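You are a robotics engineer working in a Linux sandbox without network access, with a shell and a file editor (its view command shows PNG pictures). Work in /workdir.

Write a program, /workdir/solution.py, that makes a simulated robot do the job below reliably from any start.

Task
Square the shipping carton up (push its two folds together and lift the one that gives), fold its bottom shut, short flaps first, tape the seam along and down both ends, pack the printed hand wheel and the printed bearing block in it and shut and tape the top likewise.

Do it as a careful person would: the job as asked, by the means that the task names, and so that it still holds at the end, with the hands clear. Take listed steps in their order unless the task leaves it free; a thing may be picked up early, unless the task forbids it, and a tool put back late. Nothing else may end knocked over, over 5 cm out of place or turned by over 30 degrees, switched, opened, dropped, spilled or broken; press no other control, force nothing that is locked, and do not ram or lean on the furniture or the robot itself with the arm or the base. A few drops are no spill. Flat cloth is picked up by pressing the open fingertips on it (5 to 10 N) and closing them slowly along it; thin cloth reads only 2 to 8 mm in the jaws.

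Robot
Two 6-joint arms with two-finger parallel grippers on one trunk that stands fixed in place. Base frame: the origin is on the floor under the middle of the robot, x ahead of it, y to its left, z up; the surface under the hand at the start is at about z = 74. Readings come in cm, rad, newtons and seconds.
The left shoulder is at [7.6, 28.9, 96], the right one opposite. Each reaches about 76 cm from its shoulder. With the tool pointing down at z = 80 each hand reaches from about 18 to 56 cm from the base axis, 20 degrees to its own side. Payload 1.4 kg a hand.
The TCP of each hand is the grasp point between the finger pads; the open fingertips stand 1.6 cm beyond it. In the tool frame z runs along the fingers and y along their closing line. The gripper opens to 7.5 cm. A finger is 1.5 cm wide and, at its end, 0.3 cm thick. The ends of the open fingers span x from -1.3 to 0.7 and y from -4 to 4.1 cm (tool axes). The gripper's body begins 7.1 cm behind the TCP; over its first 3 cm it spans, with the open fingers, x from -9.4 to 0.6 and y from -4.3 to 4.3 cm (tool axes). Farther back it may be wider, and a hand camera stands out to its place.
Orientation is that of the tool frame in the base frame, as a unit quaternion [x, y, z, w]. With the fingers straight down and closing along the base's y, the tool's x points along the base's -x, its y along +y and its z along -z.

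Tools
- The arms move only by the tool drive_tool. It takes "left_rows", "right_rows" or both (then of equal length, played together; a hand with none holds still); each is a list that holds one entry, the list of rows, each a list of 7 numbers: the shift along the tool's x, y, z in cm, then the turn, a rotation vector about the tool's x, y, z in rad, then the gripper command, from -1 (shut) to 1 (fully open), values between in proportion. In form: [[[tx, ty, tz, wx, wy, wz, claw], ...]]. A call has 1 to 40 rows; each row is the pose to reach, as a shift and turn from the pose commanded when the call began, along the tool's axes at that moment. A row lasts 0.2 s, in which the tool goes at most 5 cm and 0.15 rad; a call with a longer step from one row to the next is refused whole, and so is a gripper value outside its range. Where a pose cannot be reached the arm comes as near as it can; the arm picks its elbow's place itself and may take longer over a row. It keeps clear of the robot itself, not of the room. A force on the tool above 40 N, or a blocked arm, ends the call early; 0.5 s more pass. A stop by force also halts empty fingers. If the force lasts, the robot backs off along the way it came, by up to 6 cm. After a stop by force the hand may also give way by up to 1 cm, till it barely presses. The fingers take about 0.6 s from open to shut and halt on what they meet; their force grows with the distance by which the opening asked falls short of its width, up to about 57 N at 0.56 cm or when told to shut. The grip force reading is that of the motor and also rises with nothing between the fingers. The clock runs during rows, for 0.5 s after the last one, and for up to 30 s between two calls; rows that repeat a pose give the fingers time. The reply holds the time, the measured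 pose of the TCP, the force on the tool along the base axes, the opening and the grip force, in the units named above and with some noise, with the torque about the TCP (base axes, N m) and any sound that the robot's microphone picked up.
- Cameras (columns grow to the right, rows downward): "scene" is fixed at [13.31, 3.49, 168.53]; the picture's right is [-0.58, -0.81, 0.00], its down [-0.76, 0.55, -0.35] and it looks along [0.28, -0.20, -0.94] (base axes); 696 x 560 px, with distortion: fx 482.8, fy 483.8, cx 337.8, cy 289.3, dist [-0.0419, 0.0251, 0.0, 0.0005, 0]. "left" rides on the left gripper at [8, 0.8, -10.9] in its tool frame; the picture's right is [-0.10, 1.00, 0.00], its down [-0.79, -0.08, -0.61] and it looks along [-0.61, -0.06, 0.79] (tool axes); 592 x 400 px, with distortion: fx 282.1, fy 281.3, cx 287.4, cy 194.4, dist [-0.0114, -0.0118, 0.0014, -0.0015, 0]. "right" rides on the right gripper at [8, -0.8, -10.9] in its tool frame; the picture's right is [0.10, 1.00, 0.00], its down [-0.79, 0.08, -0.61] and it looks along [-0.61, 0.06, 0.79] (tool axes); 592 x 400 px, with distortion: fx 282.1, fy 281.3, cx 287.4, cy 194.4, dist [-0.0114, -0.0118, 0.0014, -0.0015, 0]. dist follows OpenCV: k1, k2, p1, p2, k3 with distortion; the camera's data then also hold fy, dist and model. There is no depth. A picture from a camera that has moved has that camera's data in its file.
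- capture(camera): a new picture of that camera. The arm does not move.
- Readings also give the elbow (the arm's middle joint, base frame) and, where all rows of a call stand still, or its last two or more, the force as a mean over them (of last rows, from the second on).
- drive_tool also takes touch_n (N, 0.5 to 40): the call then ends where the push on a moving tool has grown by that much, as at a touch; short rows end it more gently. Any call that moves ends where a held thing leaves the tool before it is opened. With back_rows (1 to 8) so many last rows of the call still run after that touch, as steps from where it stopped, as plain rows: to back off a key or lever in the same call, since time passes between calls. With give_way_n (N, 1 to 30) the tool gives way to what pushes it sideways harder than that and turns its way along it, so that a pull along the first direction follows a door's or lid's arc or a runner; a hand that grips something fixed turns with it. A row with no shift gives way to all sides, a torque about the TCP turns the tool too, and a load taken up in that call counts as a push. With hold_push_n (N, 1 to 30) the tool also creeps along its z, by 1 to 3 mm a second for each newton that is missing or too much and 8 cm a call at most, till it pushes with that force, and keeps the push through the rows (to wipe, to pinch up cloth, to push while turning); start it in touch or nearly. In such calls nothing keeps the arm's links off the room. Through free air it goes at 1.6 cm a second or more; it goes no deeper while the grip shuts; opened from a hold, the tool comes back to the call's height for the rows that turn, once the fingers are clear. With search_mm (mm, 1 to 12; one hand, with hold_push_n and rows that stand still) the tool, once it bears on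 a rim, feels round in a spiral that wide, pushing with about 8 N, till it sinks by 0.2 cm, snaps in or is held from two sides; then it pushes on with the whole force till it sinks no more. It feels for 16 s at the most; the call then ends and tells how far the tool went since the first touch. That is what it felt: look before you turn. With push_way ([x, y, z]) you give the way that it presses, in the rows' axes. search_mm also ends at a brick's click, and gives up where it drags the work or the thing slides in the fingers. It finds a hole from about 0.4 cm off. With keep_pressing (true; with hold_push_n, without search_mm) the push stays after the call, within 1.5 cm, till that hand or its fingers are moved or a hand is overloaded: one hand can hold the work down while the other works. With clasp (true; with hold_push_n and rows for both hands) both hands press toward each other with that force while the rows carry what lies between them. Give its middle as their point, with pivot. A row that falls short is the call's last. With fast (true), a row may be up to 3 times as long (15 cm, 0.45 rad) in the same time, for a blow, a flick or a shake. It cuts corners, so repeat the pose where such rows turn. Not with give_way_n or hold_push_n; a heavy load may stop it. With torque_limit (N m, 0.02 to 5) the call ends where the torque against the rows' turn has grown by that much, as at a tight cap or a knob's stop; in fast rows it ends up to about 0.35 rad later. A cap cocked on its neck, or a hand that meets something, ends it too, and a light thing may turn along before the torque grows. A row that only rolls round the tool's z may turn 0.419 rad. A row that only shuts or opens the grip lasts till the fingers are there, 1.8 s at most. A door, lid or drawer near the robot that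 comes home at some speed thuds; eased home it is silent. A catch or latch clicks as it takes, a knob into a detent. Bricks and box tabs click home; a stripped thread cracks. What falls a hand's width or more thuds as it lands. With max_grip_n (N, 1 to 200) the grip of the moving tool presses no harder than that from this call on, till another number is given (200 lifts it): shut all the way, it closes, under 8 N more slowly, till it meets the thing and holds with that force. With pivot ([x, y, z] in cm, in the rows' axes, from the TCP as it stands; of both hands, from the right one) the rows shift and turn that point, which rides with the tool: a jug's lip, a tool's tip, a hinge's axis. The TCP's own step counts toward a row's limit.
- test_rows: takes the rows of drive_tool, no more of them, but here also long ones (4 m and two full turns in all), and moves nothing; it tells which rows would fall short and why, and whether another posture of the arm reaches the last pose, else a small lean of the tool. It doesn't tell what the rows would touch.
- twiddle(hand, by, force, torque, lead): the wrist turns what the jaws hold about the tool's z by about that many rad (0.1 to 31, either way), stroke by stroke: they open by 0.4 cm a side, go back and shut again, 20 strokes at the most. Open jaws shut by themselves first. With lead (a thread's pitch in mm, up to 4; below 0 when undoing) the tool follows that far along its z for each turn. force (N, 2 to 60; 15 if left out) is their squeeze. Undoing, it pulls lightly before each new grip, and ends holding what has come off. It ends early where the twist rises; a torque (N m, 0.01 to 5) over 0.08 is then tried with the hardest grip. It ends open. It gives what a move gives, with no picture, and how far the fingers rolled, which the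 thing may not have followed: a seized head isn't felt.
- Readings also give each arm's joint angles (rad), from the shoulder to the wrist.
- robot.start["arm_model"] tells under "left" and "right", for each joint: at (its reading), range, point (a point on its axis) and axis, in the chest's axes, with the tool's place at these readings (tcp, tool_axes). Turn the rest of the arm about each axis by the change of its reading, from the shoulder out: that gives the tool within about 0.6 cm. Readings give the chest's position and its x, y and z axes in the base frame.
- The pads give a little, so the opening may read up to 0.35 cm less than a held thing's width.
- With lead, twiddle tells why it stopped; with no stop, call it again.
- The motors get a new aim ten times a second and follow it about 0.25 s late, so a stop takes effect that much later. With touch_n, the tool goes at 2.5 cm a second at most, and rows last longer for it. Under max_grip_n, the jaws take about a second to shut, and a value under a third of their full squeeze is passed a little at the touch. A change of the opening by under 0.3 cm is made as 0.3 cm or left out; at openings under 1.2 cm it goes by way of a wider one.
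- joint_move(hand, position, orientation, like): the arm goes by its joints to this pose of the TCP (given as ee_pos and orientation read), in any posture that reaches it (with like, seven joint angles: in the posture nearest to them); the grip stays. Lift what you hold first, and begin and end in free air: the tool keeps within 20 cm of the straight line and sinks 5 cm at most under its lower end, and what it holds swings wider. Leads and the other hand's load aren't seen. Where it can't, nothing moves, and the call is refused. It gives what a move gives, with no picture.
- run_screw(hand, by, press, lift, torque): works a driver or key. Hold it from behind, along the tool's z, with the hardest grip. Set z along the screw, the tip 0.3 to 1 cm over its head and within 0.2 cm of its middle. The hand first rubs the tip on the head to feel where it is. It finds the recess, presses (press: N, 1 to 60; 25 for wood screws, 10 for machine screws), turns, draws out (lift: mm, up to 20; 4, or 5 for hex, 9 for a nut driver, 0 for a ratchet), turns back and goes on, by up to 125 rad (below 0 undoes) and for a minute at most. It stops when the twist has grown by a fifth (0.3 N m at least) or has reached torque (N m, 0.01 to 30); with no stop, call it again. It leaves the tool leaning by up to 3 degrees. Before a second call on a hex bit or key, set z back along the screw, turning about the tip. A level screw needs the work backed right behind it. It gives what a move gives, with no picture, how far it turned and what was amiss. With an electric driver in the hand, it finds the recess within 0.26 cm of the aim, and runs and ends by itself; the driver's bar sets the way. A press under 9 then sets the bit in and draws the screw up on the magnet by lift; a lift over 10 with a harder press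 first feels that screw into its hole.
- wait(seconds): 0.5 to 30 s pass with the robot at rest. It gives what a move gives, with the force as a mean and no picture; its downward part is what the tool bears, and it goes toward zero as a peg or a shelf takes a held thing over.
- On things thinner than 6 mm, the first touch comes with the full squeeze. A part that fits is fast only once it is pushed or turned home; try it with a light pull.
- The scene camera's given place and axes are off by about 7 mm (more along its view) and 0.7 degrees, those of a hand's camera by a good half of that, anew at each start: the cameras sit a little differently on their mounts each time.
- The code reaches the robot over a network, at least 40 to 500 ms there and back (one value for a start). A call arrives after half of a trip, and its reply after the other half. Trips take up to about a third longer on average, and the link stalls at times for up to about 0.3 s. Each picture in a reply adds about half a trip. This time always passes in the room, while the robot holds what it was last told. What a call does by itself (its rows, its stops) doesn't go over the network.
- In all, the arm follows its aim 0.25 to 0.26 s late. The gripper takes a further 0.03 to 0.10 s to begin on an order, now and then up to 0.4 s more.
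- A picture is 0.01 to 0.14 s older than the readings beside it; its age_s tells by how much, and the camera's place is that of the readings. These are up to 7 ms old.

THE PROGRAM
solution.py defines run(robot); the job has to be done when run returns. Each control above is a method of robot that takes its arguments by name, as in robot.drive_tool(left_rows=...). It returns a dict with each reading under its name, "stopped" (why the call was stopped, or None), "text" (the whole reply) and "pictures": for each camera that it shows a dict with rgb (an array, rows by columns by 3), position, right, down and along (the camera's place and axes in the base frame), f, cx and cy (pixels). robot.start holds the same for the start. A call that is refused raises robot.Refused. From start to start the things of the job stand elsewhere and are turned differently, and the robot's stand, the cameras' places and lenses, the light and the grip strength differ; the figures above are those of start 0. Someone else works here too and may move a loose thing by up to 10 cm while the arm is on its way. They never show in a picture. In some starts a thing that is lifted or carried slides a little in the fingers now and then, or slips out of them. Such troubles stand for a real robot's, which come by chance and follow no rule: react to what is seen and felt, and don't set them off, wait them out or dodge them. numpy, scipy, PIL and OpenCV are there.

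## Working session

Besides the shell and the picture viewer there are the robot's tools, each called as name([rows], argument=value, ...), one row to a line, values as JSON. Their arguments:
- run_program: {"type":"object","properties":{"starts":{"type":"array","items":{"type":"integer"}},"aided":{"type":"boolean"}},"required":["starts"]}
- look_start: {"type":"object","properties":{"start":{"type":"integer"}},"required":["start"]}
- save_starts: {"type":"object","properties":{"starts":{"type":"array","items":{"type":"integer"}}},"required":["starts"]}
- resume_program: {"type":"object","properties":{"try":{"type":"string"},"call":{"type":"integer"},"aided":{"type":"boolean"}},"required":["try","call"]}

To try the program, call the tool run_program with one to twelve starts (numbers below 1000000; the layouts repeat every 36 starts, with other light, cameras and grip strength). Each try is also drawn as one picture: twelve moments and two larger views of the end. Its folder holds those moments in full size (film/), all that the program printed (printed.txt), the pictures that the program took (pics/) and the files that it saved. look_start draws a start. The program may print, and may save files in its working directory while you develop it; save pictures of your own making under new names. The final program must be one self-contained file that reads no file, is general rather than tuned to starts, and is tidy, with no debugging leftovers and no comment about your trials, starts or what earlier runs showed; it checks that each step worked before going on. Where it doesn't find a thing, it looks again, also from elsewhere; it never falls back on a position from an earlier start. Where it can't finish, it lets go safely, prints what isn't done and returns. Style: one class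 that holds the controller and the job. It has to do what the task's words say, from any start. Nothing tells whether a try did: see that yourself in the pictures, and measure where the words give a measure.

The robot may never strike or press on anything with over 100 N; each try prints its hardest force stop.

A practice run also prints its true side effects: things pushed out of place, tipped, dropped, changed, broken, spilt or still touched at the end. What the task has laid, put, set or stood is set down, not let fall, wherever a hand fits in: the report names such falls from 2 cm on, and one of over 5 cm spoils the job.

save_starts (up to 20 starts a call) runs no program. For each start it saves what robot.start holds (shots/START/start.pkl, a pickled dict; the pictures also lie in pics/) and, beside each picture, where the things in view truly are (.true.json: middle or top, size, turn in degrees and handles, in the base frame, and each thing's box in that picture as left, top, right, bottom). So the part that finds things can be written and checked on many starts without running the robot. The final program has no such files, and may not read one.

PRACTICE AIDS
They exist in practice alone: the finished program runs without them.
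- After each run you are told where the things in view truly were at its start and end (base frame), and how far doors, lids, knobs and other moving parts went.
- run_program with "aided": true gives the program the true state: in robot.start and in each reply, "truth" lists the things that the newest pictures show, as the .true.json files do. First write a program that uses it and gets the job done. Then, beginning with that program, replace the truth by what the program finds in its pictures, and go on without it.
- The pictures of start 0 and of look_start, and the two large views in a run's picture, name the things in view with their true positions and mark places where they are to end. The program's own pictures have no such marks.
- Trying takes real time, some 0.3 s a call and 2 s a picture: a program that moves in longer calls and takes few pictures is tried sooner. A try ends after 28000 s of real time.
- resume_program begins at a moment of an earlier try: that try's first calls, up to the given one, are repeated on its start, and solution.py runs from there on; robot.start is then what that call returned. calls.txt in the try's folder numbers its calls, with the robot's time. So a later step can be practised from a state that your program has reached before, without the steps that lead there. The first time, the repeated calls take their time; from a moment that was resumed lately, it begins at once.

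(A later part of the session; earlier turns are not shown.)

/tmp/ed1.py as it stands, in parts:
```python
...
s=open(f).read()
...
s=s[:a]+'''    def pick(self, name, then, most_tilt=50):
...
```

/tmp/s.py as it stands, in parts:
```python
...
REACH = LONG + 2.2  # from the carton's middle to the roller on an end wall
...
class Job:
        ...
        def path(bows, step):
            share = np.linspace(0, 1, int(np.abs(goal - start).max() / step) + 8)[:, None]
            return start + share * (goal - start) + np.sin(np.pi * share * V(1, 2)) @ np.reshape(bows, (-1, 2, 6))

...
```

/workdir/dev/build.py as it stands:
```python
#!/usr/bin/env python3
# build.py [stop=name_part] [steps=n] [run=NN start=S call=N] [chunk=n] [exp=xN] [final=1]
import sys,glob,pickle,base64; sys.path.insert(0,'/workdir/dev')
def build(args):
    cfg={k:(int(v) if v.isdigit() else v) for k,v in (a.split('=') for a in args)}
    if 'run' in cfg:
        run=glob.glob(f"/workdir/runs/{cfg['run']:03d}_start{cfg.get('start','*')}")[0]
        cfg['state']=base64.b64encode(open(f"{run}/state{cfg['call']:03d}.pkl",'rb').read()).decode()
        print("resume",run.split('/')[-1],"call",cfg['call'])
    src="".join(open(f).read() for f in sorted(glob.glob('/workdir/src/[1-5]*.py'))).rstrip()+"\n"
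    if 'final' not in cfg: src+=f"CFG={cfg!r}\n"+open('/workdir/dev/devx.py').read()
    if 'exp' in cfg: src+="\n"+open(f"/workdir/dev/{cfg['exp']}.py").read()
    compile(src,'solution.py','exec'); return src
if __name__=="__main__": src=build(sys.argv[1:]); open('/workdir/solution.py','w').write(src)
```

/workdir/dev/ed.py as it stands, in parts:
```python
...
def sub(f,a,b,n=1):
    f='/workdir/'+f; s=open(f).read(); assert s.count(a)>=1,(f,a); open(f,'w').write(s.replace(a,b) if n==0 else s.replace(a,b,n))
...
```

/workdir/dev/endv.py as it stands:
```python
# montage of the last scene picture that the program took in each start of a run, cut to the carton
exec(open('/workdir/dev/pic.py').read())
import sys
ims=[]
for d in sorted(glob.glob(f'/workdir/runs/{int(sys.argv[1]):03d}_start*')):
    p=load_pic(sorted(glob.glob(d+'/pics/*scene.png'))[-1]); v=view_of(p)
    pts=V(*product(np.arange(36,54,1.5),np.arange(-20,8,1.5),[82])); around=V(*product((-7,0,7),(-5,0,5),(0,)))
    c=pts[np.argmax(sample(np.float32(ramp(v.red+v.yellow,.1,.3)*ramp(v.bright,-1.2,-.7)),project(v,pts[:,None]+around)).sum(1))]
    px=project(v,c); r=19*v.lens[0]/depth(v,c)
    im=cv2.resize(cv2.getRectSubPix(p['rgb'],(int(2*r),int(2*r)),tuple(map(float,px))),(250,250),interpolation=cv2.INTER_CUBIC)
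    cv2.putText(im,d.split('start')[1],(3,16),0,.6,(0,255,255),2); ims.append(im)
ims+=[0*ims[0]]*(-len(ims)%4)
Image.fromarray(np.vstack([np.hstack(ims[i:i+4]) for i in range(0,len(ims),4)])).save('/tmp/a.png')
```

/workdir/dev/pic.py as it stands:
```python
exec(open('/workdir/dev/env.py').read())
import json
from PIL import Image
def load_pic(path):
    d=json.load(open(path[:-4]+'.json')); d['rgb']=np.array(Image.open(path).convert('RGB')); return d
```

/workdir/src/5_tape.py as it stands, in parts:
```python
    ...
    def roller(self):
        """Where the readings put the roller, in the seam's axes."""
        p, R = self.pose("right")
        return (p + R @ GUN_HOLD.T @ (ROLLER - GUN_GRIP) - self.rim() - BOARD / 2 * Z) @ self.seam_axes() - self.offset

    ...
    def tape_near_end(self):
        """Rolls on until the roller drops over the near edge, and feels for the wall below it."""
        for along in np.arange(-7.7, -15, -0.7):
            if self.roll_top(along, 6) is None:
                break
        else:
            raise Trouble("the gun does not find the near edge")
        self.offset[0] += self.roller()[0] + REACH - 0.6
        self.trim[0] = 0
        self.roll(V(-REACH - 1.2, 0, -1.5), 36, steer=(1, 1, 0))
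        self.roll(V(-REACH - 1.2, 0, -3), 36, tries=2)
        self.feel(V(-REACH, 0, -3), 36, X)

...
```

View /tmp/ends129.png

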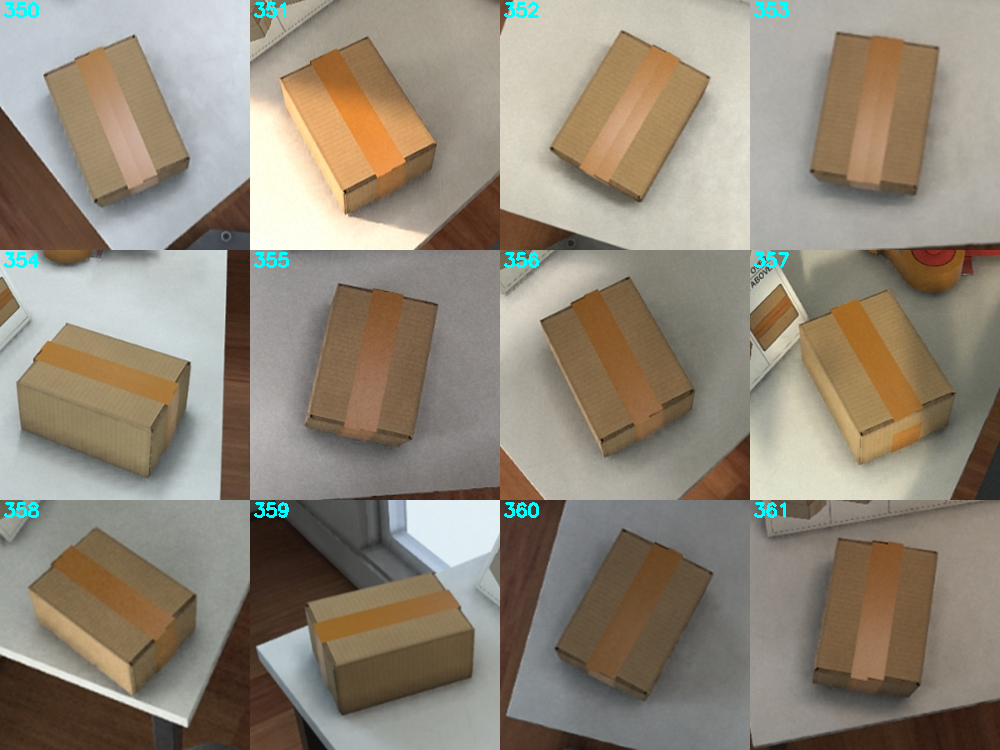

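View /workdir/runs/129_start357/film.png

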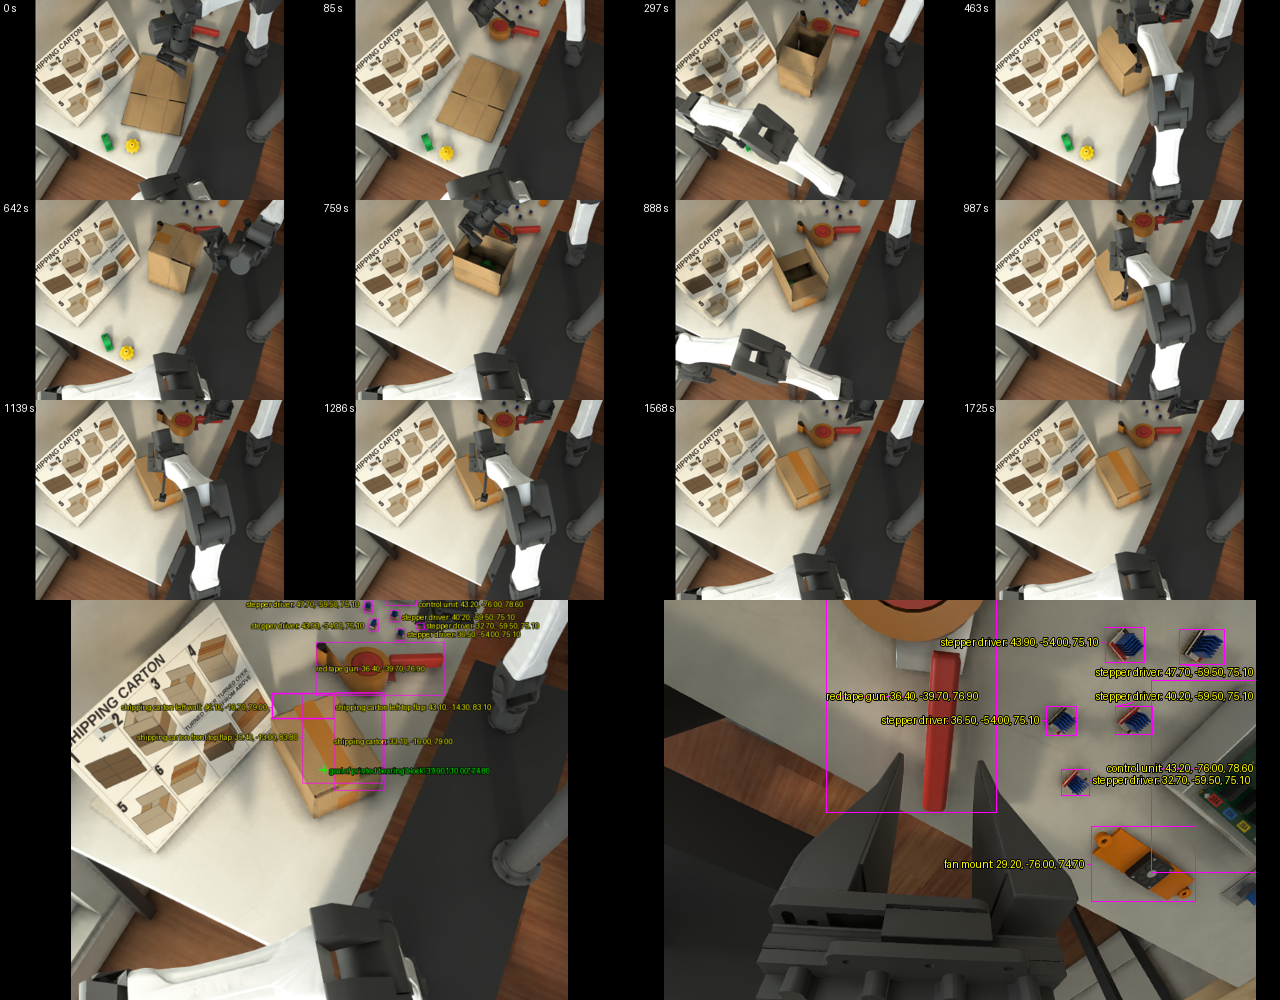

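```bash
cd /workdir; python3 dev/build.py; grep -n -A42 "def plan_stands" src/4_steps.py; grep -h "PLAN" runs/1[12]*_start{33,105,141,177,213,321}/log.txt 2>/dev/null | cut -c1-250; grep -c "held back" runs/1[12]*/log.txt | grep -v ":0"
```

```text
199:    def plan_stands(self):
200-        """Chooses where the carton stands to be taped, bottom up and top up: a place and a yaw for each."""
201-        found, things, self.things = self.carton, self.things, {}
202-        self.load["right"] = self.gun_load(GUN_HOLD, GUN_GRIP)
203-        least = min(max(self.gun_pose(self.gun_home, DOWN)[0][1] + 29, -15), self.side - 12)
204-        for top in (False, True):
205-            def stand(x, y, yaw):
206-                self.carton = resting((x, y), Rz(yaw) @ (np.eye(3) if top else BOTTOM_UP), 90, (90, 90, 90 * top, 0))
207-            options, best = [], (-99, None)
208-            for x, y, yaw in product(max(self.edge + 11.5, 39) + np.arange(0, 7, 1.5),
209-                                     np.arange(least, min(6, self.side - 11), 2), range(-40, -10, 3)):
210-                stand(x, y, yaw)
211-                q, reach = self.gun_joints(FAR_WAY + NEAR_WAY)
212-                room = self.clearance("right", q, 2.2, ("carton", "arm")).min()
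213-                merit = min(room, 12 * reach - 1, 2) - (0.01 if top else 0.1) * y + 0.02 * yaw - 0.05 * x
214-                options.append((merit, x, y, yaw))
215-            for merit, x, y, yaw in sorted(options, reverse=True):
216-                if merit > best[0]:
217-                    stand(x, y, yaw)
218-                    ease = min(self.flap_press()[0], self.anchor_press()[0])
219-                    stand(x, y, yaw - 5)
220-                    ease = min(ease, self.fold_way("left", True)[0] + 0.5) if merit + 2 * ease - 2 > best[0] else ease
221-                    best = top_rated(best, (merit + 2 * ease - 2, (V(x, y, 0), yaw)))
222-            self.stands[top] = best[1]
223-        self.carton, self.things, self.load["right"] = found, things, None
224-
225-    def work_room(self):
226-        """The outlines that the standing carton takes until the parts are packed."""
227-        (stand, yaw), place = self.stands[False], self.square_place()
228-        states = [(place, 90, 45), (place, 90, 90), (place, 61, 140), (self.pack_place(), 0, 90)]
229-        states += [(place + f * (stand - place), 90 + f * wrap(yaw - 90, 180), 90) for f in (0.25, 0.5, 0.75, 1)]
230-        return [panels(resting(at, Rz(turn) @ BOTTOM_UP, shear, (0, 0, 0, 0))) for at, turn, shear in states]
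231-
232-    def flat_way(self):
233-        """Places and yaws through which the flat carton slides to where it can be squared."""
234-        gun = thing_balls("gun", self.things["gun"])
235-        start, yaw = self.carton.centre, azimuth(self.carton.axes[:, 2])
236-
237-        def gun_room(place, turn):
238-            R = Rz(turn) @ self.fold_grip("right", 0)
239-            tip = place * V(1, 1, 0) - (LONG + SHORT + 1.5) * heading(turn + 90) + TABLE * Z
240-            middles, radii = arm_balls("right", inverse("right", (tip - R @ TIP, R))[0], 0)
241-            return (np.linalg.norm(middles[:, None] - gun[:, :3], axis=-1) - gun[:, 3] - radii[:, None]).min()
  # PLAN edge 19.0 side 30.75 leaflet [55.7  2.9 74. ] -17 lens [7.  0.5] slack [ 0.2 -0.6 -0.5 -0.2 -0.1  0.8] [-0.1  0.1  0.2 -0.6 -1.5  1.9] st 39,-15,-40 39,5,-13
  # PLAN edge 19.25 side 30.5 leaflet [56.1  2.6 74. ] -10 lens [-9.7 -4.3] slack [ 0.  -0.3  0.  -0.7 -0.2  0.9] [-0.1  0.2  0.  -0.6 -1.8  1.8] st 39,-15,-34 39,-9,-40
  # PLAN edge 19.5 side 29.25 leaflet [55.2  2.5 74. ] -11 lens [ 0.8 -8.8] slack [ 0.  -0.2 -0.1 -0.6 -0.3  1.2] [-0.1 -0.   0.3 -0.5 -1.9  1.7] st 39,-15,-34 39,-9,-40
runs/110_start124/log.txt:3
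runs/111_start124/log.txt:1
runs/112_start141/log.txt:1
runs/114_start105/log.txt:9
runs/114_start195/log.txt:1
runs/121_start321/log.txt:1
```

run_program(starts=[357], aided=true)

```text
start 357: the program ran to its end; ended at 1278 s after 524 calls; force stops 0; side effects: none; picture: runs/130_start357/film.png
truly, at the start (base frame, cm): shipping carton middle [35.1, 2.4, 74.2], turned -77.0 degrees; printed hand wheel middle [36.1, 21.6, 75.5], turned 172.0 degrees; shipping carton inside top [31.0, 1.4, 81.8], turned -77.0 degrees; printed bearing block middle [46.0, 24.4, 75.7], turned 140.0 degrees; shipping carton front bottom flap middle [26.7, 0.4, 74.2], turned to 0.0 degrees (shut 90.0, open 0.0); shipping carton left bottom flap middle [26.4, 3.4, 74.8], turned to 0.0 degrees (shut 90.0, open 0.0); shipping carton back bottom flap middle [30.1, -14.2, 75.1], turned to 0.0 degrees (shut 90.0, open 0.0); shipping carton left wall middle [34.5, 5.3, 74.8], turned to 2.0 degrees (shut 90.0, open 0.0); shipping carton back wall middle [38.5, -12.2, 75.1], turned to 178.0 degrees (shut 90.0, open 0.0); shipping carton left top flap middle [42.5, 7.2, 74.8], turned to 0.0 degrees (shut 90.0, open 0.0); shipping carton front top flap middle [43.5, 4.3, 74.2], turned to 0.0 degrees (shut 90.0, open 0.0); shipping carton back top flap middle [46.9, -10.3, 75.1], turned to 0.0 degrees (shut 90.0, open 0.0); carton leaflet middle [65.8, 1.4, 87.3], turned -100.0 degrees; red tape gun middle [38.7, -41.5, 76.9], turned 9.0 degrees
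truly, at the end (base frame, cm): shipping carton middle [33.2, -15.2, 79.0], turned 138.0 degrees; printed hand wheel middle [33.7, -7.9, 76.2], turned -95.0 degrees; shipping carton inside top [38.3, -9.4, 74.8], turned 138.0 degrees; printed bearing block middle [41.5, -6.6, 76.3], turned -43.0 degrees; red tape gun middle [39.0, -42.1, 76.9], turned 8.0 degrees; stepper driver middle [36.5, -54.0, 75.1], turned 82.0 degrees; stepper driver middle [32.7, -59.5, 75.1], turned -90.0 degrees; stepper driver middle [43.9, -54.0, 75.1], turned -5.0 degrees; stepper driver middle [40.2, -59.5, 75.1], turned -98.0 degrees; stepper driver middle [47.7, -59.5, 75.1], turned 100.0 degrees; shipping carton left wall middle [46.4, -16.5, 79.0], turned to 90.1 degrees (shut 90.0, open 0.0); shipping carton front top flap middle [35.8, -12.3, 83.8], turned to 90.6 degrees (shut 90.0, open 0.0); shipping carton left top flap middle [43.5, -14.0, 83.1], turned to 95.5 degrees (shut 90.0, open 0.0); fan mount middle [29.2, -76.0, 74.7], turned -90.0 degrees; shipping carton front bottom flap middle [35.8, -12.3, 74.2], turned to 90.0 degrees (shut 90.0, open 0.0); control unit middle [43.2, -76.0, 78.6], turned -90.0 degrees
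truly, parts that move: shipping carton front bottom flap turns from 90 (shut) to 0 (open) degrees: 0 at the start, -0.6 to 90.6 on the way, 90 at the end; shipping carton left bottom flap turns from 90 (shut) to 0 (open) degrees: 0 at the start, 0 to 159 on the way, 89.7 at the end; shipping carton back bottom flap turns from 90 (shut) to 0 (open) degrees: 0 at the start, -4.1 to 90.6 on the way, 90.1 at the end; shipping carton left wall turns from 90 (shut) to 0 (open) degrees: 2 at the start, 2 to 135 on the way, 90.1 at the end; shipping carton back wall turns from 90 (shut) to 0 (open) degrees: 178 at the start, 45 to 178 on the way, 89.9 at the end; shipping carton left top flap turns from 90 (shut) to 0 (open) degrees: 0 at the start, -0.7 to 143.1 on the way, 95.5 at the end; shipping carton front top flap turns from 90 (shut) to 0 (open) degrees: 0 at the start, -0.7 to 90.6 on the way, 90.6 at the end; shipping carton back top flap turns from 90 (shut) to 0 (open) degrees: 0 at the start, 0 to 90.7 on the way, 90.7 at the end
T18 tape the top @413: the right arm was held back tape>tape_near_end>roll>roll
T19 tape the top @503: the right arm was held back tape>leave_seam
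END None calls 524 t 1278 err [-0.3 -0.4]
Done: the carton is packed and taped.
```

```bash
cd /workdir; grep PLAN runs/130_start357/log.txt; grep -B16 -A3 "^  # T18" runs/130_start357/log.txt | grep -v "^        c=" | cut -c1-420; echo; grep -B8 -A1 "^  # T19" runs/130_start357/log.txt | grep -v "^        c=" | cut -c1-420; for r in 112_start141 121_start321 114_start195 111_start124; do grep -B3 "^  # T.*held back" runs/$r/log.txt | grep -v "^        c=" | cut -c1-380; done
```

```text
  # PLAN edge 19.0 side 30.5 leaflet [56.3  2.2 74. ] -11 lens [-2.4 -5.2] slack [ 0.   0.1 -0.2 -0.9 -0.   1.3] [-0.1 -0.3  0.  -0.5 -1.9  1.2] st 39,-15,-34 39,-9,-40
[409] drive t=1055.9 r4 [ 21.    6.8 101. ] F[ 1.  -1.4  2.8] w2.17 heard: rip
  # ROLL [-9.8  0.   1.2] 41 [-0. -0. -6.] read [-9.9 -0.3  1.8] true~ [-9.2 -0.4  1. ] off [-0.7  0.   0.2] RIP 
[410] drive t=1057.2 r4 [ 19.7   8.  100.3] F[ 0.5 -2.1  3.4] w2.17 
  # ROLL [-10.5   0.    1.2] 38 [-0. -0. -6.] read [-10.9  -0.5   1.9] true~ [-10.1  -0.5   0.9] off [-0.7  0.   0.1]  
[411] drive t=1058.4 r3 [18.3 10.  99.1] F[-0.4 -0.4 -1.7] w2.17 
  # ROLL [-11.2   0.    1.2] 36 [-0. -0. -6.] read [-15.3   0.6  -1.2] true~ [-14.4   0.6  -2. ] off [-0.7  0.   0.2]  
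[412] drive t=1059.6 r6 [16.9 11.  98.2] F[ 0.6 -1.  -3.1] w2.17 
  # TEXT right hand out of reach, approached as far as the arm can: row 3 (row 3: the arm would meet the robot's body; short by 0.4 cm and 0.017 rad)
  # ROLL [-14.1   0.   -1.5] 36 [0. 0. 0.] read [-16.5   0.5  -1.7] true~ [-15.5   0.5  -2.4] off [-3.   0.   0.2]  
[413] drive t=1060.3 r6 [16.9 11.  98.2] F[ 0.2 -2.2 -3.9] w2.17 
  # TEXT right hand out of reach, approached as far as the arm can: row 1 (row 1: the arm would meet the robot's body; short by 0.7 cm and 0.017 rad)
  # T18 tape the top @413: the right arm was held back tape>tape_near_end>roll>roll
  # LOOSE
[414] wait t=1061.9 

[501] drive t=1220.8 r3 [18.3  9.  94. ] F[-4.   0.8  1. ] w2.17 heard: rip, snap, rip
  # ROLL [-12.9   0.   -5.2] 36 [ 4.2  0.  -0.5] read [-13.5   0.1  -5.1] true~ [-12.9  -0.1  -5.6] off [-0.5  0.   0. ] RIPRIP SNAP
[502] drive t=1222.6 r6 [18.6  9.  96.4] F[-0.2  0.6 -5.7] w2.17 
[503] drive t=1225.2 r13 [ 21.2   7.  108.1] F[-0.8  0.6 -5.7] w2.17 heard: snap
  # TEXT right hand out of reach, approached as far as the arm can: row 10 (row 10: the arm would meet the other arm; short by 1.4 cm and 0.017 rad)
  # T19 tape the top @503: the right arm was held back tape>leave_seam
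  # LOOSE
[434] drive t=1195.4 r13 [ 21.4   6.9 107.2] F[-1.1 -2.3 -2.7] w2.19 
  # TEXT right hand out of reach, approached as far as the arm can: row 10 (row 10: the arm would meet the other arm; short by 1.7 cm and 0.035 rad)
  # T20 tape the top @434: the right arm was held back tape>leave_seam
[433] drive t=1125.6 r13 [ 22.4   6.2 107.6] F[ 0.3  0.7 -5.4] w2.16 heard: snap
  # TEXT right hand out of reach, approached as far as the arm can: row 10 (row 10: the arm would meet the other arm; short by 1.2 cm and 0.017 rad)
  # T19 tape the top @433: the right arm was held back tape>leave_seam
[433] drive t=1087.0 r13 [ 26.    6.7 105.9] F[-0.1  2.  -5.3] w2.19 
  # TEXT right hand out of reach, approached as far as the arm can: row 9 (row 9: the arm would meet the other arm; short by 1.0 cm and 0.017 rad)
  # T19 tape the top @433: the right arm was held back tape>leave_seam
[264] drive t=737.8 r6 [26.9  7.2 80.5] F[-0.8 -0.7  1.2] w7.5 
  # TEXT right hand out of reach, approached as far as the arm can: row 3 (row 3: the arm would meet the robot's body; short by 1.3 cm and 0.0 rad)
  # T12 pack the block @264: the right arm was held back pack>pick
```

```bash
cd /workdir; cat > dev/e77.py <<'E'
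import glob,re,numpy as np
rows=[]
def vec(s): return np.array(s.split(),float)
for f in sorted(glob.glob('runs/1[0-3][0-9]_*/log.txt')):
    L=[l for l in open(f) if l.startswith("  # ROLL") or l.startswith("  # FEEL")]
    P=[re.match(r"  # ROLL \[(.*?)\] (\d+) \[(.*?)\] read \[(.*?)\].*off \[(.*?)\]",l) for l in L]
    for i,m in enumerate(P):
        if m and abs(vec(m[1])[2]+1.5)<.01 and vec(m[1])[0]<-13 and P[i-1] and P[i-2]:
            fe=next((l for l in L[i:i+8] if l.startswith("  # FEEL")),None)
            if not fe: continue
            off=vec(re.search(r"\[(.*)\]",fe)[1])[0]
            rows.append((vec(P[i-2][4])[0],vec(P[i-1][4])[0],off-12.88,vec(P[i-1][5])[0],vec(P[i-1][1])[0]))
r=np.array(rows); print(len(r)); q=(0,1,5,25,50,75,95,99,100); np.set_printoptions(precision=1,suppress=True)
print("wall-last",np.percentile(r[:,2]-r[:,0],q))
print("wall-drop",np.percentile(r[:,2]-r[:,1],q))
print("drop-last",np.percentile(r[:,1]-r[:,0],q))
print("wall-nominal",np.percentile(r[:,2]+12.88-r[:,3],q))
print("old gap",np.percentile(r[:,2]-(r[:,1]-0.6-1.2),q))
for cap in (1.5,2,2.5,3):
    print("cap",cap,"gap",np.percentile(r[:,2]-(np.maximum(r[:,1],r[:,0]-cap)-0.6-1.2),q))
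E
python3 dev/e77.py
```

```text
186
wall-last [-8.4 -8.3 -3.2 -2.8 -2.6 -2.4 -2.1 -1.8  0.2]
wall-drop [-5.7 -5.6 -0.3  0.6  0.9  1.2  1.5  1.8  2.4]
drop-last [-4.9 -4.4 -4.1 -3.7 -3.5 -3.3 -2.6 -2.2  0.9]
wall-nominal [-1.4 -1.4 -0.6  0.3  0.6  0.8  1.3  1.6  6.4]
old gap [-3.9 -3.8  1.5  2.4  2.7  3.   3.3  3.6  4.2]
cap 1.5 gap [-5.1 -5.   0.1  0.5  0.7  0.9  1.2  1.3  2.3]
cap 2 gap [-4.6 -4.5  0.6  1.   1.2  1.4  1.7  1.8  2.8]
cap 2.5 gap [-4.1 -4.   1.1  1.5  1.7  1.9  2.2  2.3  3.1]
cap 3 gap [-3.9 -3.8  1.5  1.9  2.2  2.4  2.7  2.8  3.1]
```

```bash
cd /workdir; python3 - <<'E'
import sys; sys.path.insert(0,'dev')
from ed import *
sub('src/5_tape.py','''        for along in np.arange(-7.7, -15, -0.7):
            if self.roll_top''','''        for along in np.arange(-7.7, -15, -0.7):
            on_top = self.roller()[0]
            if self.roll_top''')
sub('src/5_tape.py','''        self.offset[0] += self.roller()[0] + REACH - 0.6
''','''        self.offset[0] += max(self.roller()[0], on_top - 2.5) + REACH - 0.6  # it springs far out as it drops
''')
E
python3 dev/build.py; grep -i -v "drive_tool$\|capture$\|wait$\|joint_move$" runs/129_start351/calls.txt | head; grep -n "wait\|joint" runs/129_start351/calls.txt | cut -d: -f2 | tr '\n' ';'
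```

```text
4 11.3 s wait;7 16.7 s wait;10 22.9 s wait;14 33.8 s wait;17 39.2 s wait;20 45.5 s wait;83 180.1 s wait;112 284.6 s wait;113 314.2 s wait;123 347.6 s wait;152 451.4 s wait;162 475.9 s wait;166 482.7 s joint_move;168 485.3 s joint_move;336 882.7 s wait;365 985.5 s wait;
```

run_program(starts=[357,393,429,351], aided=true)

```text
start 357: the program ran to its end; ended at 1170 s after 456 calls; force stops 0; side effects: none; picture: runs/131_start357/film.png
truly, at the start (base frame, cm): shipping carton middle [35.1, 2.4, 74.2], turned -77.0 degrees; printed hand wheel middle [36.1, 21.6, 75.5], turned 172.0 degrees; shipping carton inside top [31.0, 1.4, 81.8], turned -77.0 degrees; printed bearing block middle [46.0, 24.4, 75.7], turned 140.0 degrees; shipping carton front bottom flap middle [26.7, 0.4, 74.2], turned to 0.0 degrees (shut 90.0, open 0.0); shipping carton left bottom flap middle [26.4, 3.4, 74.8], turned to 0.0 degrees (shut 90.0, open 0.0); shipping carton back bottom flap middle [30.1, -14.2, 75.1], turned to 0.0 degrees (shut 90.0, open 0.0); shipping carton left wall middle [34.5, 5.3, 74.8], turned to 2.0 degrees (shut 90.0, open 0.0); shipping carton back wall middle [38.5, -12.2, 75.1], turned to 178.0 degrees (shut 90.0, open 0.0); shipping carton left top flap middle [42.5, 7.2, 74.8], turned to 0.0 degrees (shut 90.0, open 0.0); shipping carton front top flap middle [43.5, 4.3, 74.2], turned to 0.0 degrees (shut 90.0, open 0.0); shipping carton back top flap middle [46.9, -10.3, 75.1], turned to 0.0 degrees (shut 90.0, open 0.0); carton leaflet middle [65.8, 1.4, 87.3], turned -100.0 degrees; red tape gun middle [38.7, -41.5, 76.9], turned 9.0 degrees
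truly, at the end (base frame, cm): shipping carton middle [33.4, -15.2, 79.0], turned 139.0 degrees; printed hand wheel middle [33.6, -7.8, 76.2], turned -77.0 degrees; shipping carton inside top [38.4, -9.4, 74.8], turned 139.0 degrees; printed bearing block middle [41.3, -6.7, 76.3], turned -40.0 degrees; red tape gun middle [38.9, -42.0, 76.9], turned 8.0 degrees; stepper driver middle [36.5, -54.0, 75.1], turned 82.0 degrees; stepper driver middle [32.7, -59.5, 75.1], turned -90.0 degrees; stepper driver middle [43.9, -54.0, 75.1], turned -5.0 degrees; stepper driver middle [40.2, -59.5, 75.1], turned -98.0 degrees; stepper driver middle [47.7, -59.5, 75.1], turned 100.0 degrees; shipping carton left wall middle [46.5, -16.3, 79.0], turned to 89.5 degrees (shut 90.0, open 0.0); shipping carton front top flap middle [35.9, -12.3, 83.8], turned to 90.5 degrees (shut 90.0, open 0.0); fan mount middle [29.2, -76.0, 74.7], turned -90.0 degrees; shipping carton left top flap middle [43.6, -13.8, 83.3], turned to 92.4 degrees (shut 90.0, open 0.0); shipping carton front bottom flap middle [35.9, -12.3, 74.2], turned to 90.0 degrees (shut 90.0, open 0.0); control unit middle [43.2, -76.0, 78.6], turned -90.0 degrees
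truly, parts that move: shipping carton front bottom flap turns from 90 (shut) to 0 (open) degrees: 0 at the start, -0.3 to 90.7 on the way, 90 at the end; shipping carton left bottom flap turns from 90 (shut) to 0 (open) degrees: 0 at the start, 0 to 159.1 on the way, 89.7 at the end; shipping carton back bottom flap turns from 90 (shut) to 0 (open) degrees: 0 at the start, -4.1 to 90.8 on the way, 90.2 at the end; shipping carton left wall turns from 90 (shut) to 0 (open) degrees: 2 at the start, 2 to 135 on the way, 89.5 at the end; shipping carton back wall turns from 90 (shut) to 0 (open) degrees: 178 at the start, 45 to 178 on the way, 90.5 at the end; shipping carton left top flap turns from 90 (shut) to 0 (open) degrees: 0 at the start, -1.5 to 145.8 on the way, 92.4 at the end; shipping carton front top flap turns from 90 (shut) to 0 (open) degrees: 0 at the start, -1.4 to 90.5 on the way, 90.5 at the end; shipping carton back top flap turns from 90 (shut) to 0 (open) degrees: 0 at the start, -0.5 to 90.4 on the way, 90.4 at the end
T20 tape the top @435: the right arm was held back tape>leave_seam
END None calls 456 t 1170 err [-0.4 -0.5]
Done: the carton is packed and taped.

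start 393: the program ran to its end; ended at 1334 s after 474 calls; force stops 0; side effects: none; picture: runs/131_start393/film.png
truly, at the start (base frame, cm): shipping carton middle [35.1, 2.4, 74.2], turned -77.0 degrees; printed hand wheel middle [36.1, 21.6, 75.5], turned 172.0 degrees; shipping carton inside top [31.0, 1.4, 81.8], turned -77.0 degrees; printed bearing block middle [46.0, 24.4, 75.7], turned 140.0 degrees; shipping carton left bottom flap middle [26.4, 3.4, 74.8], turned to 0.0 degrees (shut 90.0, open 0.0); shipping carton front bottom flap middle [26.7, 0.4, 74.2], turned to 0.0 degrees (shut 90.0, open 0.0); shipping carton left wall middle [34.5, 5.3, 74.8], turned to 2.0 degrees (shut 90.0, open 0.0); shipping carton back bottom flap middle [30.1, -14.2, 75.1], turned to 0.0 degrees (shut 90.0, open 0.0); shipping carton back wall middle [38.5, -12.2, 75.1], turned to 178.0 degrees (shut 90.0, open 0.0); shipping carton left top flap middle [42.5, 7.2, 74.8], turned to 0.0 degrees (shut 90.0, open 0.0); shipping carton front top flap middle [43.5, 4.3, 74.2], turned to 0.0 degrees (shut 90.0, open 0.0); shipping carton back top flap middle [46.9, -10.3, 75.1], turned to 0.0 degrees (shut 90.0, open 0.0); carton leaflet middle [65.8, 1.4, 87.3], turned -100.0 degrees
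truly, at the end (base frame, cm): shipping carton middle [32.9, -15.0, 79.0], turned 138.0 degrees; printed hand wheel middle [33.6, -7.7, 76.2], turned -96.0 degrees; shipping carton inside top [38.0, -9.3, 74.8], turned 138.0 degrees; printed bearing block middle [40.6, -6.1, 76.4], turned -42.0 degrees; shipping carton front top flap middle [35.4, -12.2, 83.8], turned to 90.7 degrees (shut 90.0, open 0.0); shipping carton right top flap middle [32.9, -4.7, 83.0], turned to 95.9 degrees (shut 90.0, open 0.0); shipping carton left top flap middle [43.2, -13.8, 83.1], turned to 95.0 degrees (shut 90.0, open 0.0); shipping carton back top flap middle [40.6, -6.4, 83.8], turned to 90.5 degrees (shut 90.0, open 0.0); shipping carton right wall middle [30.0, -2.2, 79.0], turned to 90.1 degrees (shut 90.0, open 0.0); shipping carton left wall middle [46.0, -16.4, 79.0], turned to 90.1 degrees (shut 90.0, open 0.0); shipping carton front bottom flap middle [35.4, -12.2, 74.2], turned to 90.0 degrees (shut 90.0, open 0.0); shipping carton back wall middle [43.1, -3.6, 79.0], turned to 89.9 degrees (shut 90.0, open 0.0); shipping carton back bottom flap middle [40.6, -6.4, 74.2], turned to 90.0 degrees (shut 90.0, open 0.0); red tape gun middle [38.0, -41.6, 76.9], turned 9.0 degrees
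truly, parts that move: shipping carton left bottom flap turns from 90 (shut) to 0 (open) degrees: 0 at the start, 0 to 158.7 on the way, 89.7 at the end; shipping carton front bottom flap turns from 90 (shut) to 0 (open) degrees: 0 at the start, -1 to 90.6 on the way, 90 at the end; shipping carton left wall turns from 90 (shut) to 0 (open) degrees: 2 at the start, 2 to 135 on the way, 90.1 at the end; shipping carton back bottom flap turns from 90 (shut) to 0 (open) degrees: 0 at the start, -3 to 90.7 on the way, 90 at the end; shipping carton back wall turns from 90 (shut) to 0 (open) degrees: 178 at the start, 45 to 178 on the way, 89.9 at the end; shipping carton left top flap turns from 90 (shut) to 0 (open) degrees: 0 at the start, -1.4 to 141 on the way, 95 at the end; shipping carton front top flap turns from 90 (shut) to 0 (open) degrees: 0 at the start, -1.6 to 90.7 on the way, 90.7 at the end; shipping carton back top flap turns from 90 (shut) to 0 (open) degrees: 0 at the start, -0.2 to 90.6 on the way, 90.5 at the end
END None calls 474 t 1333 err [-0.6 -0.5]
Done: the carton is packed and taped.

start 429: the program ran to its end; ended at 1173 s after 451 calls; force stops 0; side effects: none; picture: runs/131_start429/film.png
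truly, at the start (base frame, cm): shipping carton middle [35.1, 2.4, 74.2], turned -77.0 degrees; printed hand wheel middle [36.1, 21.6, 75.5], turned 172.0 degrees; shipping carton inside top [31.0, 1.4, 81.8], turned -77.0 degrees; printed bearing block middle [46.0, 24.4, 75.7], turned 140.0 degrees; shipping carton left wall middle [34.5, 5.3, 74.8], turned to 2.0 degrees (shut 90.0, open 0.0); shipping carton left top flap middle [42.5, 7.2, 74.8], turned to 0.0 degrees (shut 90.0, open 0.0); shipping carton back bottom flap middle [30.1, -14.2, 75.1], turned to 0.0 degrees (shut 90.0, open 0.0); shipping carton left bottom flap middle [26.4, 3.4, 74.8], turned to 0.0 degrees (shut 90.0, open 0.0); shipping carton front bottom flap middle [26.7, 0.4, 74.2], turned to 0.0 degrees (shut 90.0, open 0.0); shipping carton front top flap middle [43.5, 4.3, 74.2], turned to 0.0 degrees (shut 90.0, open 0.0); shipping carton back wall middle [38.5, -12.2, 75.1], turned to 178.0 degrees (shut 90.0, open 0.0); shipping carton back top flap middle [46.9, -10.3, 75.1], turned to 0.0 degrees (shut 90.0, open 0.0); carton leaflet middle [65.8, 1.4, 87.3], turned -100.0 degrees; red tape gun middle [38.7, -41.5, 76.9], turned 9.0 degrees
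truly, at the end (base frame, cm): shipping carton middle [33.8, -15.3, 79.0], turned 138.0 degrees; printed hand wheel middle [35.9, -9.6, 76.1], turned -108.0 degrees; shipping carton inside top [38.9, -9.5, 74.8], turned 138.0 degrees; printed bearing block middle [41.9, -7.3, 76.3], turned -42.0 degrees; red tape gun middle [38.4, -41.4, 76.9], turned 9.0 degrees; stepper driver middle [36.5, -54.0, 75.1], turned 82.0 degrees; stepper driver middle [32.7, -59.5, 75.1], turned -90.0 degrees; stepper driver middle [43.9, -54.0, 75.1], turned -5.0 degrees; stepper driver middle [40.2, -59.5, 75.1], turned -98.0 degrees; stepper driver middle [47.7, -59.5, 75.1], turned 100.0 degrees; shipping carton left wall middle [47.0, -16.7, 79.0], turned to 91.2 degrees (shut 90.0, open 0.0); shipping carton front top flap middle [36.3, -12.4, 83.8], turned to 90.5 degrees (shut 90.0, open 0.0); shipping carton left top flap middle [44.2, -14.1, 83.3], turned to 92.4 degrees (shut 90.0, open 0.0); fan mount middle [29.2, -76.0, 74.7], turned -90.0 degrees; shipping carton front bottom flap middle [36.3, -12.4, 74.2], turned to 90.0 degrees (shut 90.0, open 0.0); control unit middle [43.2, -76.0, 78.6], turned -90.0 degrees
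truly, parts that move: shipping carton left wall turns from 90 (shut) to 0 (open) degrees: 2 at the start, 2 to 135 on the way, 91.2 at the end; shipping carton left top flap turns from 90 (shut) to 0 (open) degrees: 0 at the start, -1.5 to 141.8 on the way, 92.4 at the end; shipping carton back bottom flap turns from 90 (shut) to 0 (open) degrees: 0 at the start, -4.2 to 90.6 on the way, 90.1 at the end; shipping carton left bottom flap turns from 90 (shut) to 0 (open) degrees: 0 at the start, 0 to 158.6 on the way, 89.8 at the end; shipping carton front bottom flap turns from 90 (shut) to 0 (open) degrees: 0 at the start, -0.5 to 90.6 on the way, 90 at the end; shipping carton front top flap turns from 90 (shut) to 0 (open) degrees: 0 at the start, -1.5 to 90.5 on the way, 90.5 at the end; shipping carton back wall turns from 90 (shut) to 0 (open) degrees: 178 at the start, 45 to 178 on the way, 88.8 at the end; shipping carton back top flap turns from 90 (shut) to 0 (open) degrees: 0 at the start, -0.8 to 90.5 on the way, 90.4 at the end
T19 tape the top @430: the right arm was held back tape>leave_seam
END None calls 451 t 1173 err [-0.4 -0. ]
Done: the carton is packed and taped.

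start 351: the program ran to its end; ended at 1203 s after 457 calls; force stops 0; side effects: none; picture: runs/131_start351/film.png
truly, at the start (base frame, cm): shipping carton middle [43.2, -5.5, 74.2], turned -90.0 degrees; printed hand wheel middle [33.0, 9.2, 75.5], turned 38.0 degrees; shipping carton inside top [39.0, -5.5, 81.8], turned -90.0 degrees; printed bearing block middle [57.3, 16.7, 75.7], turned 49.0 degrees; shipping carton front bottom flap middle [34.6, -5.5, 74.2], turned to 0.0 degrees (shut 90.0, open 0.0); shipping carton left bottom flap middle [35.0, -2.5, 74.8], turned to 0.0 degrees (shut 90.0, open 0.0); shipping carton back bottom flap middle [34.6, -20.5, 75.1], turned to 0.0 degrees (shut 90.0, open 0.0); shipping carton left wall middle [43.2, -2.5, 74.8], turned to 2.0 degrees (shut 90.0, open 0.0); shipping carton back wall middle [43.2, -20.5, 75.1], turned to 178.0 degrees (shut 90.0, open 0.0); shipping carton left top flap middle [51.4, -2.5, 74.8], turned to 0.0 degrees (shut 90.0, open 0.0); shipping carton front top flap middle [51.8, -5.5, 74.2], turned to 0.0 degrees (shut 90.0, open 0.0); shipping carton back top flap middle [51.8, -20.5, 75.1], turned to 0.0 degrees (shut 90.0, open 0.0); red tape gun middle [46.6, -44.1, 76.9], turned 10.0 degrees
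truly, at the end (base frame, cm): shipping carton middle [46.2, 6.0, 79.0], turned -15.0 degrees; printed hand wheel middle [40.5, -3.2, 76.2], turned 172.0 degrees; shipping carton inside top [44.2, -1.4, 74.8], turned -15.0 degrees; red tape gun middle [46.3, -44.0, 76.9], turned 9.0 degrees; stepper driver middle [41.5, -59.0, 75.1], turned 82.0 degrees; stepper driver middle [48.9, -59.0, 75.1], turned -5.0 degrees; stepper driver middle [37.7, -64.5, 75.1], turned -90.0 degrees; stepper driver middle [45.2, -64.5, 75.1], turned -98.0 degrees; stepper driver middle [52.7, -64.5, 75.1], turned 100.0 degrees; control unit middle [48.2, -81.0, 78.6], turned -90.0 degrees; shipping carton back wall middle [42.4, -8.9, 79.0], turned to 91.2 degrees (shut 90.0, open 0.0); shipping carton back top flap middle [43.4, -5.2, 83.8], turned to 90.7 degrees (shut 90.0, open 0.0); shipping carton back bottom flap middle [43.4, -5.2, 74.2], turned to 90.0 degrees (shut 90.0, open 0.0); shipping carton right top flap middle [51.0, -3.3, 82.9], turned to 97.9 degrees (shut 90.0, open 0.0)
truly, parts that move: shipping carton front bottom flap turns from 90 (shut) to 0 (open) degrees: 0 at the start, -0.7 to 90.6 on the way, 90 at the end; shipping carton left bottom flap turns from 90 (shut) to 0 (open) degrees: 0 at the start, 0 to 158.4 on the way, 89.9 at the end; shipping carton back bottom flap turns from 90 (shut) to 0 (open) degrees: 0 at the start, -7.1 to 90.5 on the way, 90 at the end; shipping carton left wall turns from 90 (shut) to 0 (open) degrees: 2 at the start, 2 to 135 on the way, 88.8 at the end; shipping carton back wall turns from 90 (shut) to 0 (open) degrees: 178 at the start, 45 to 178 on the way, 91.2 at the end; shipping carton left top flap turns from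 90 (shut) to 0 (open) degrees: 0 at the start, -6.7 to 157 on the way, 95.4 at the end; shipping carton front top flap turns from 90 (shut) to 0 (open) degrees: 0 at the start, -0.4 to 90.6 on the way, 90.6 at the end; shipping carton back top flap turns from 90 (shut) to 0 (open) degrees: 0 at the start, -0.9 to 90.7 on the way, 90.7 at the end
T13 pack the block @269: the block was moved pack>pick>see_close
END None calls 457 t 1202 err [-0.1  0.1]
Done: the carton is packed and taped.
```

```bash
cd /workdir; for s in 357 393 429 351; do echo == $s; grep -B3 -A9 "ROLL \[-14.1" runs/131_start$s/log.txt | grep "ROLL \[-1[24]\|TEXT\|FEEL" | tail -7 | cut -c1-150; done; python3 dev/endv.py 131; python3 dev/tidy.py; python3 dev/build.py final=1; cp solution.py /tmp/final_132.py; cp -r src /tmp/src_132; diff /tmp/final_129.py solution.py
```

```text
== 357
  # ROLL [-12.9   0.   -2.6] 36 [ 4.2  0.  -0.5] read [-13.6   0.2  -3.1] true~ [-12.9  -0.1  -3.4] off [-0.5  0.  -0.2]  
  # ROLL [-14.1   0.   -1.5] 36 [0. 0. 0.] read [-15.1   0.2  -2. ] true~ [-14.4   0.5  -2.5] off [-0.9  0.   0. ]  
  # TEXT right hand out of reach, approached as far as the arm can: row 1 (row 1: the arm would meet the robot's body; short by 0.5 cm and 0.0 rad)
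  # ROLL [-14.1   0.   -3. ] 36 [0. 0. 0.] read [-15.   -0.1  -4. ] true~ [-14.1   0.2  -4.4] off [-0.9  0.   0. ]  
  # ROLL [-12.9   0.   -3. ] 36 [2.5 0.  0. ] read [-13.6  -0.6  -3.2] true~ [-12.8  -0.4  -3.6] off [-0.9  0.   0. ] RIP 
  # FEEL [-0.7  0.   0. ]
  # ROLL [-12.9   0.   -2.6] 36 [ 4.2  0.  -0.5] read [-13.8  -0.1  -3.2] true~ [-12.9  -0.2  -3.6] off [-0.7  0.   0. ]  
== 393
  # TEXT right hand out of reach, approached as far as the arm can: row 4 (row 4: the arm would meet the robot's body; short by 0.5 cm and 0.017 rad)
  # ROLL [-14.1   0.   -1.5] 36 [0. 0. 0.] read [-14.1   0.1  -2.2] true~ [-14.6   0.3  -2.3] off [ 0.1  0.  -0.5]  
  # TEXT right hand out of reach, approached as far as the arm can: row 2 (row 2: the arm would meet the robot's body; short by 0.8 cm and 0.017 rad)
  # TEXT right hand out of reach, approached as far as the arm can: row 2 (row 2: the arm would meet the robot's body; short by 0.7 cm and 0.0 rad)
  # ROLL [-14.1   0.   -3. ] 36 [0. 0. 0.] read [-14.1  -0.1  -3.1] true~ [-14.6   0.2  -3.2] off [ 0.1  0.  -0.5]  
  # ROLL [-12.9   0.   -3. ] 36 [2.5 0.  0. ] read [-12.2  -0.3  -4.1] true~ [-12.7  -0.2  -4.1] off [ 0.1  0.  -0.5]  
  # FEEL [ 0.7  0.  -0.5]
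== 429
  # FEEL [-0.5  0.  -0.4]
  # ROLL [-12.9   0.   -2.6] 36 [ 4.2  0.  -0.5] read [-13.5  -0.1  -3.4] true~ [-13.    0.8  -3.6] off [-0.5  0.  -0.4]  
  # ROLL [-14.1   0.   -1.5] 36 [0. 0. 0.] read [-15.1   0.2  -2.2] true~ [-14.8   0.7  -2.5] off [-0.8  0.  -0.3]  
  # ROLL [-14.1   0.   -3. ] 36 [0. 0. 0.] read [-15.    0.1  -3.7] true~ [-14.6   0.6  -3.9] off [-0.8  0.  -0.3]  
  # ROLL [-12.9   0.   -3. ] 36 [2.5 0.  0. ] read [-13.2  -0.5  -3.1] true~ [-12.9  -0.2  -3.3] off [-0.8  0.  -0.3] RIP 
  # FEEL [-0.3  0.  -0.3]
  # ROLL [-12.9   0.   -2.6] 36 [ 4.2  0.  -0.5] read [-13.4   0.2  -3.3] true~ [-13.    0.1  -3.5] off [-0.3  0.  -0.3]  
== 351
  # ROLL [-12.9   0.   -3. ] 36 [2.5 0.  0. ] read [-12.8   0.   -3.1] true~ [-12.7   0.1  -3.2] off [-0.1  0.  -0.2] RIP 
  # FEEL [ 0.1  0.  -0.2]
  # ROLL [-12.9   0.   -2.6] 36 [ 4.2  0.  -0.5] read [-13.    0.1  -3.1] true~ [-12.8   0.1  -3.2] off [ 0.1  0.  -0.2]  
  # ROLL [-14.1   0.   -1.5] 36 [0. 0. 0.] read [-15.4   1.6  -1.2] true~ [-14.9   2.   -1.7] off [-1.1  0.   0.3]  
  # ROLL [-14.1   0.   -3. ] 36 [0. 0. 0.] read [-15.2   0.2  -2.7] true~ [-14.6   0.6  -3.1] off [-1.1  0.   0.3]  
  # ROLL [-12.9   0.   -3. ] 36 [2.5 0.  0. ] read [-13.1  -0.5  -2.2] true~ [-12.6   0.   -2.5] off [-1.1  0.   0.3]  
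  # FEEL [-0.3  0.   0.3]
2008a2009
>             on_top = self.roller()[0]
2013c2014
<         self.offset[0] += self.roller()[0] + REACH - 0.6
---
>         self.offset[0] += max(self.roller()[0], on_top - 2.5) + REACH - 0.6  # it springs far out as it drops
```

View /tmp/a.png

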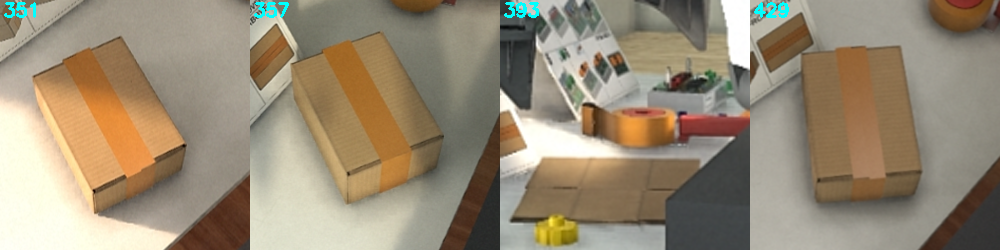

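```bash
cd /workdir && cmp solution.py /tmp/final_132.py && echo same && wc -l solution.py && diff /tmp/final_129.py solution.py; grep -n "truth\|open(\|pickle\|imwrite" solution.py | head
```

```text
same
2112 solution.py
2008a2009
>             on_top = self.roller()[0]
2013c2014
<         self.offset[0] += self.roller()[0] + REACH - 0.6
---
>         self.offset[0] += max(self.roller()[0], on_top - 2.5) + REACH - 0.6  # it springs far out as it drops
606:        self.offset = np.zeros(3)  # of the roller's reading against the truth
```

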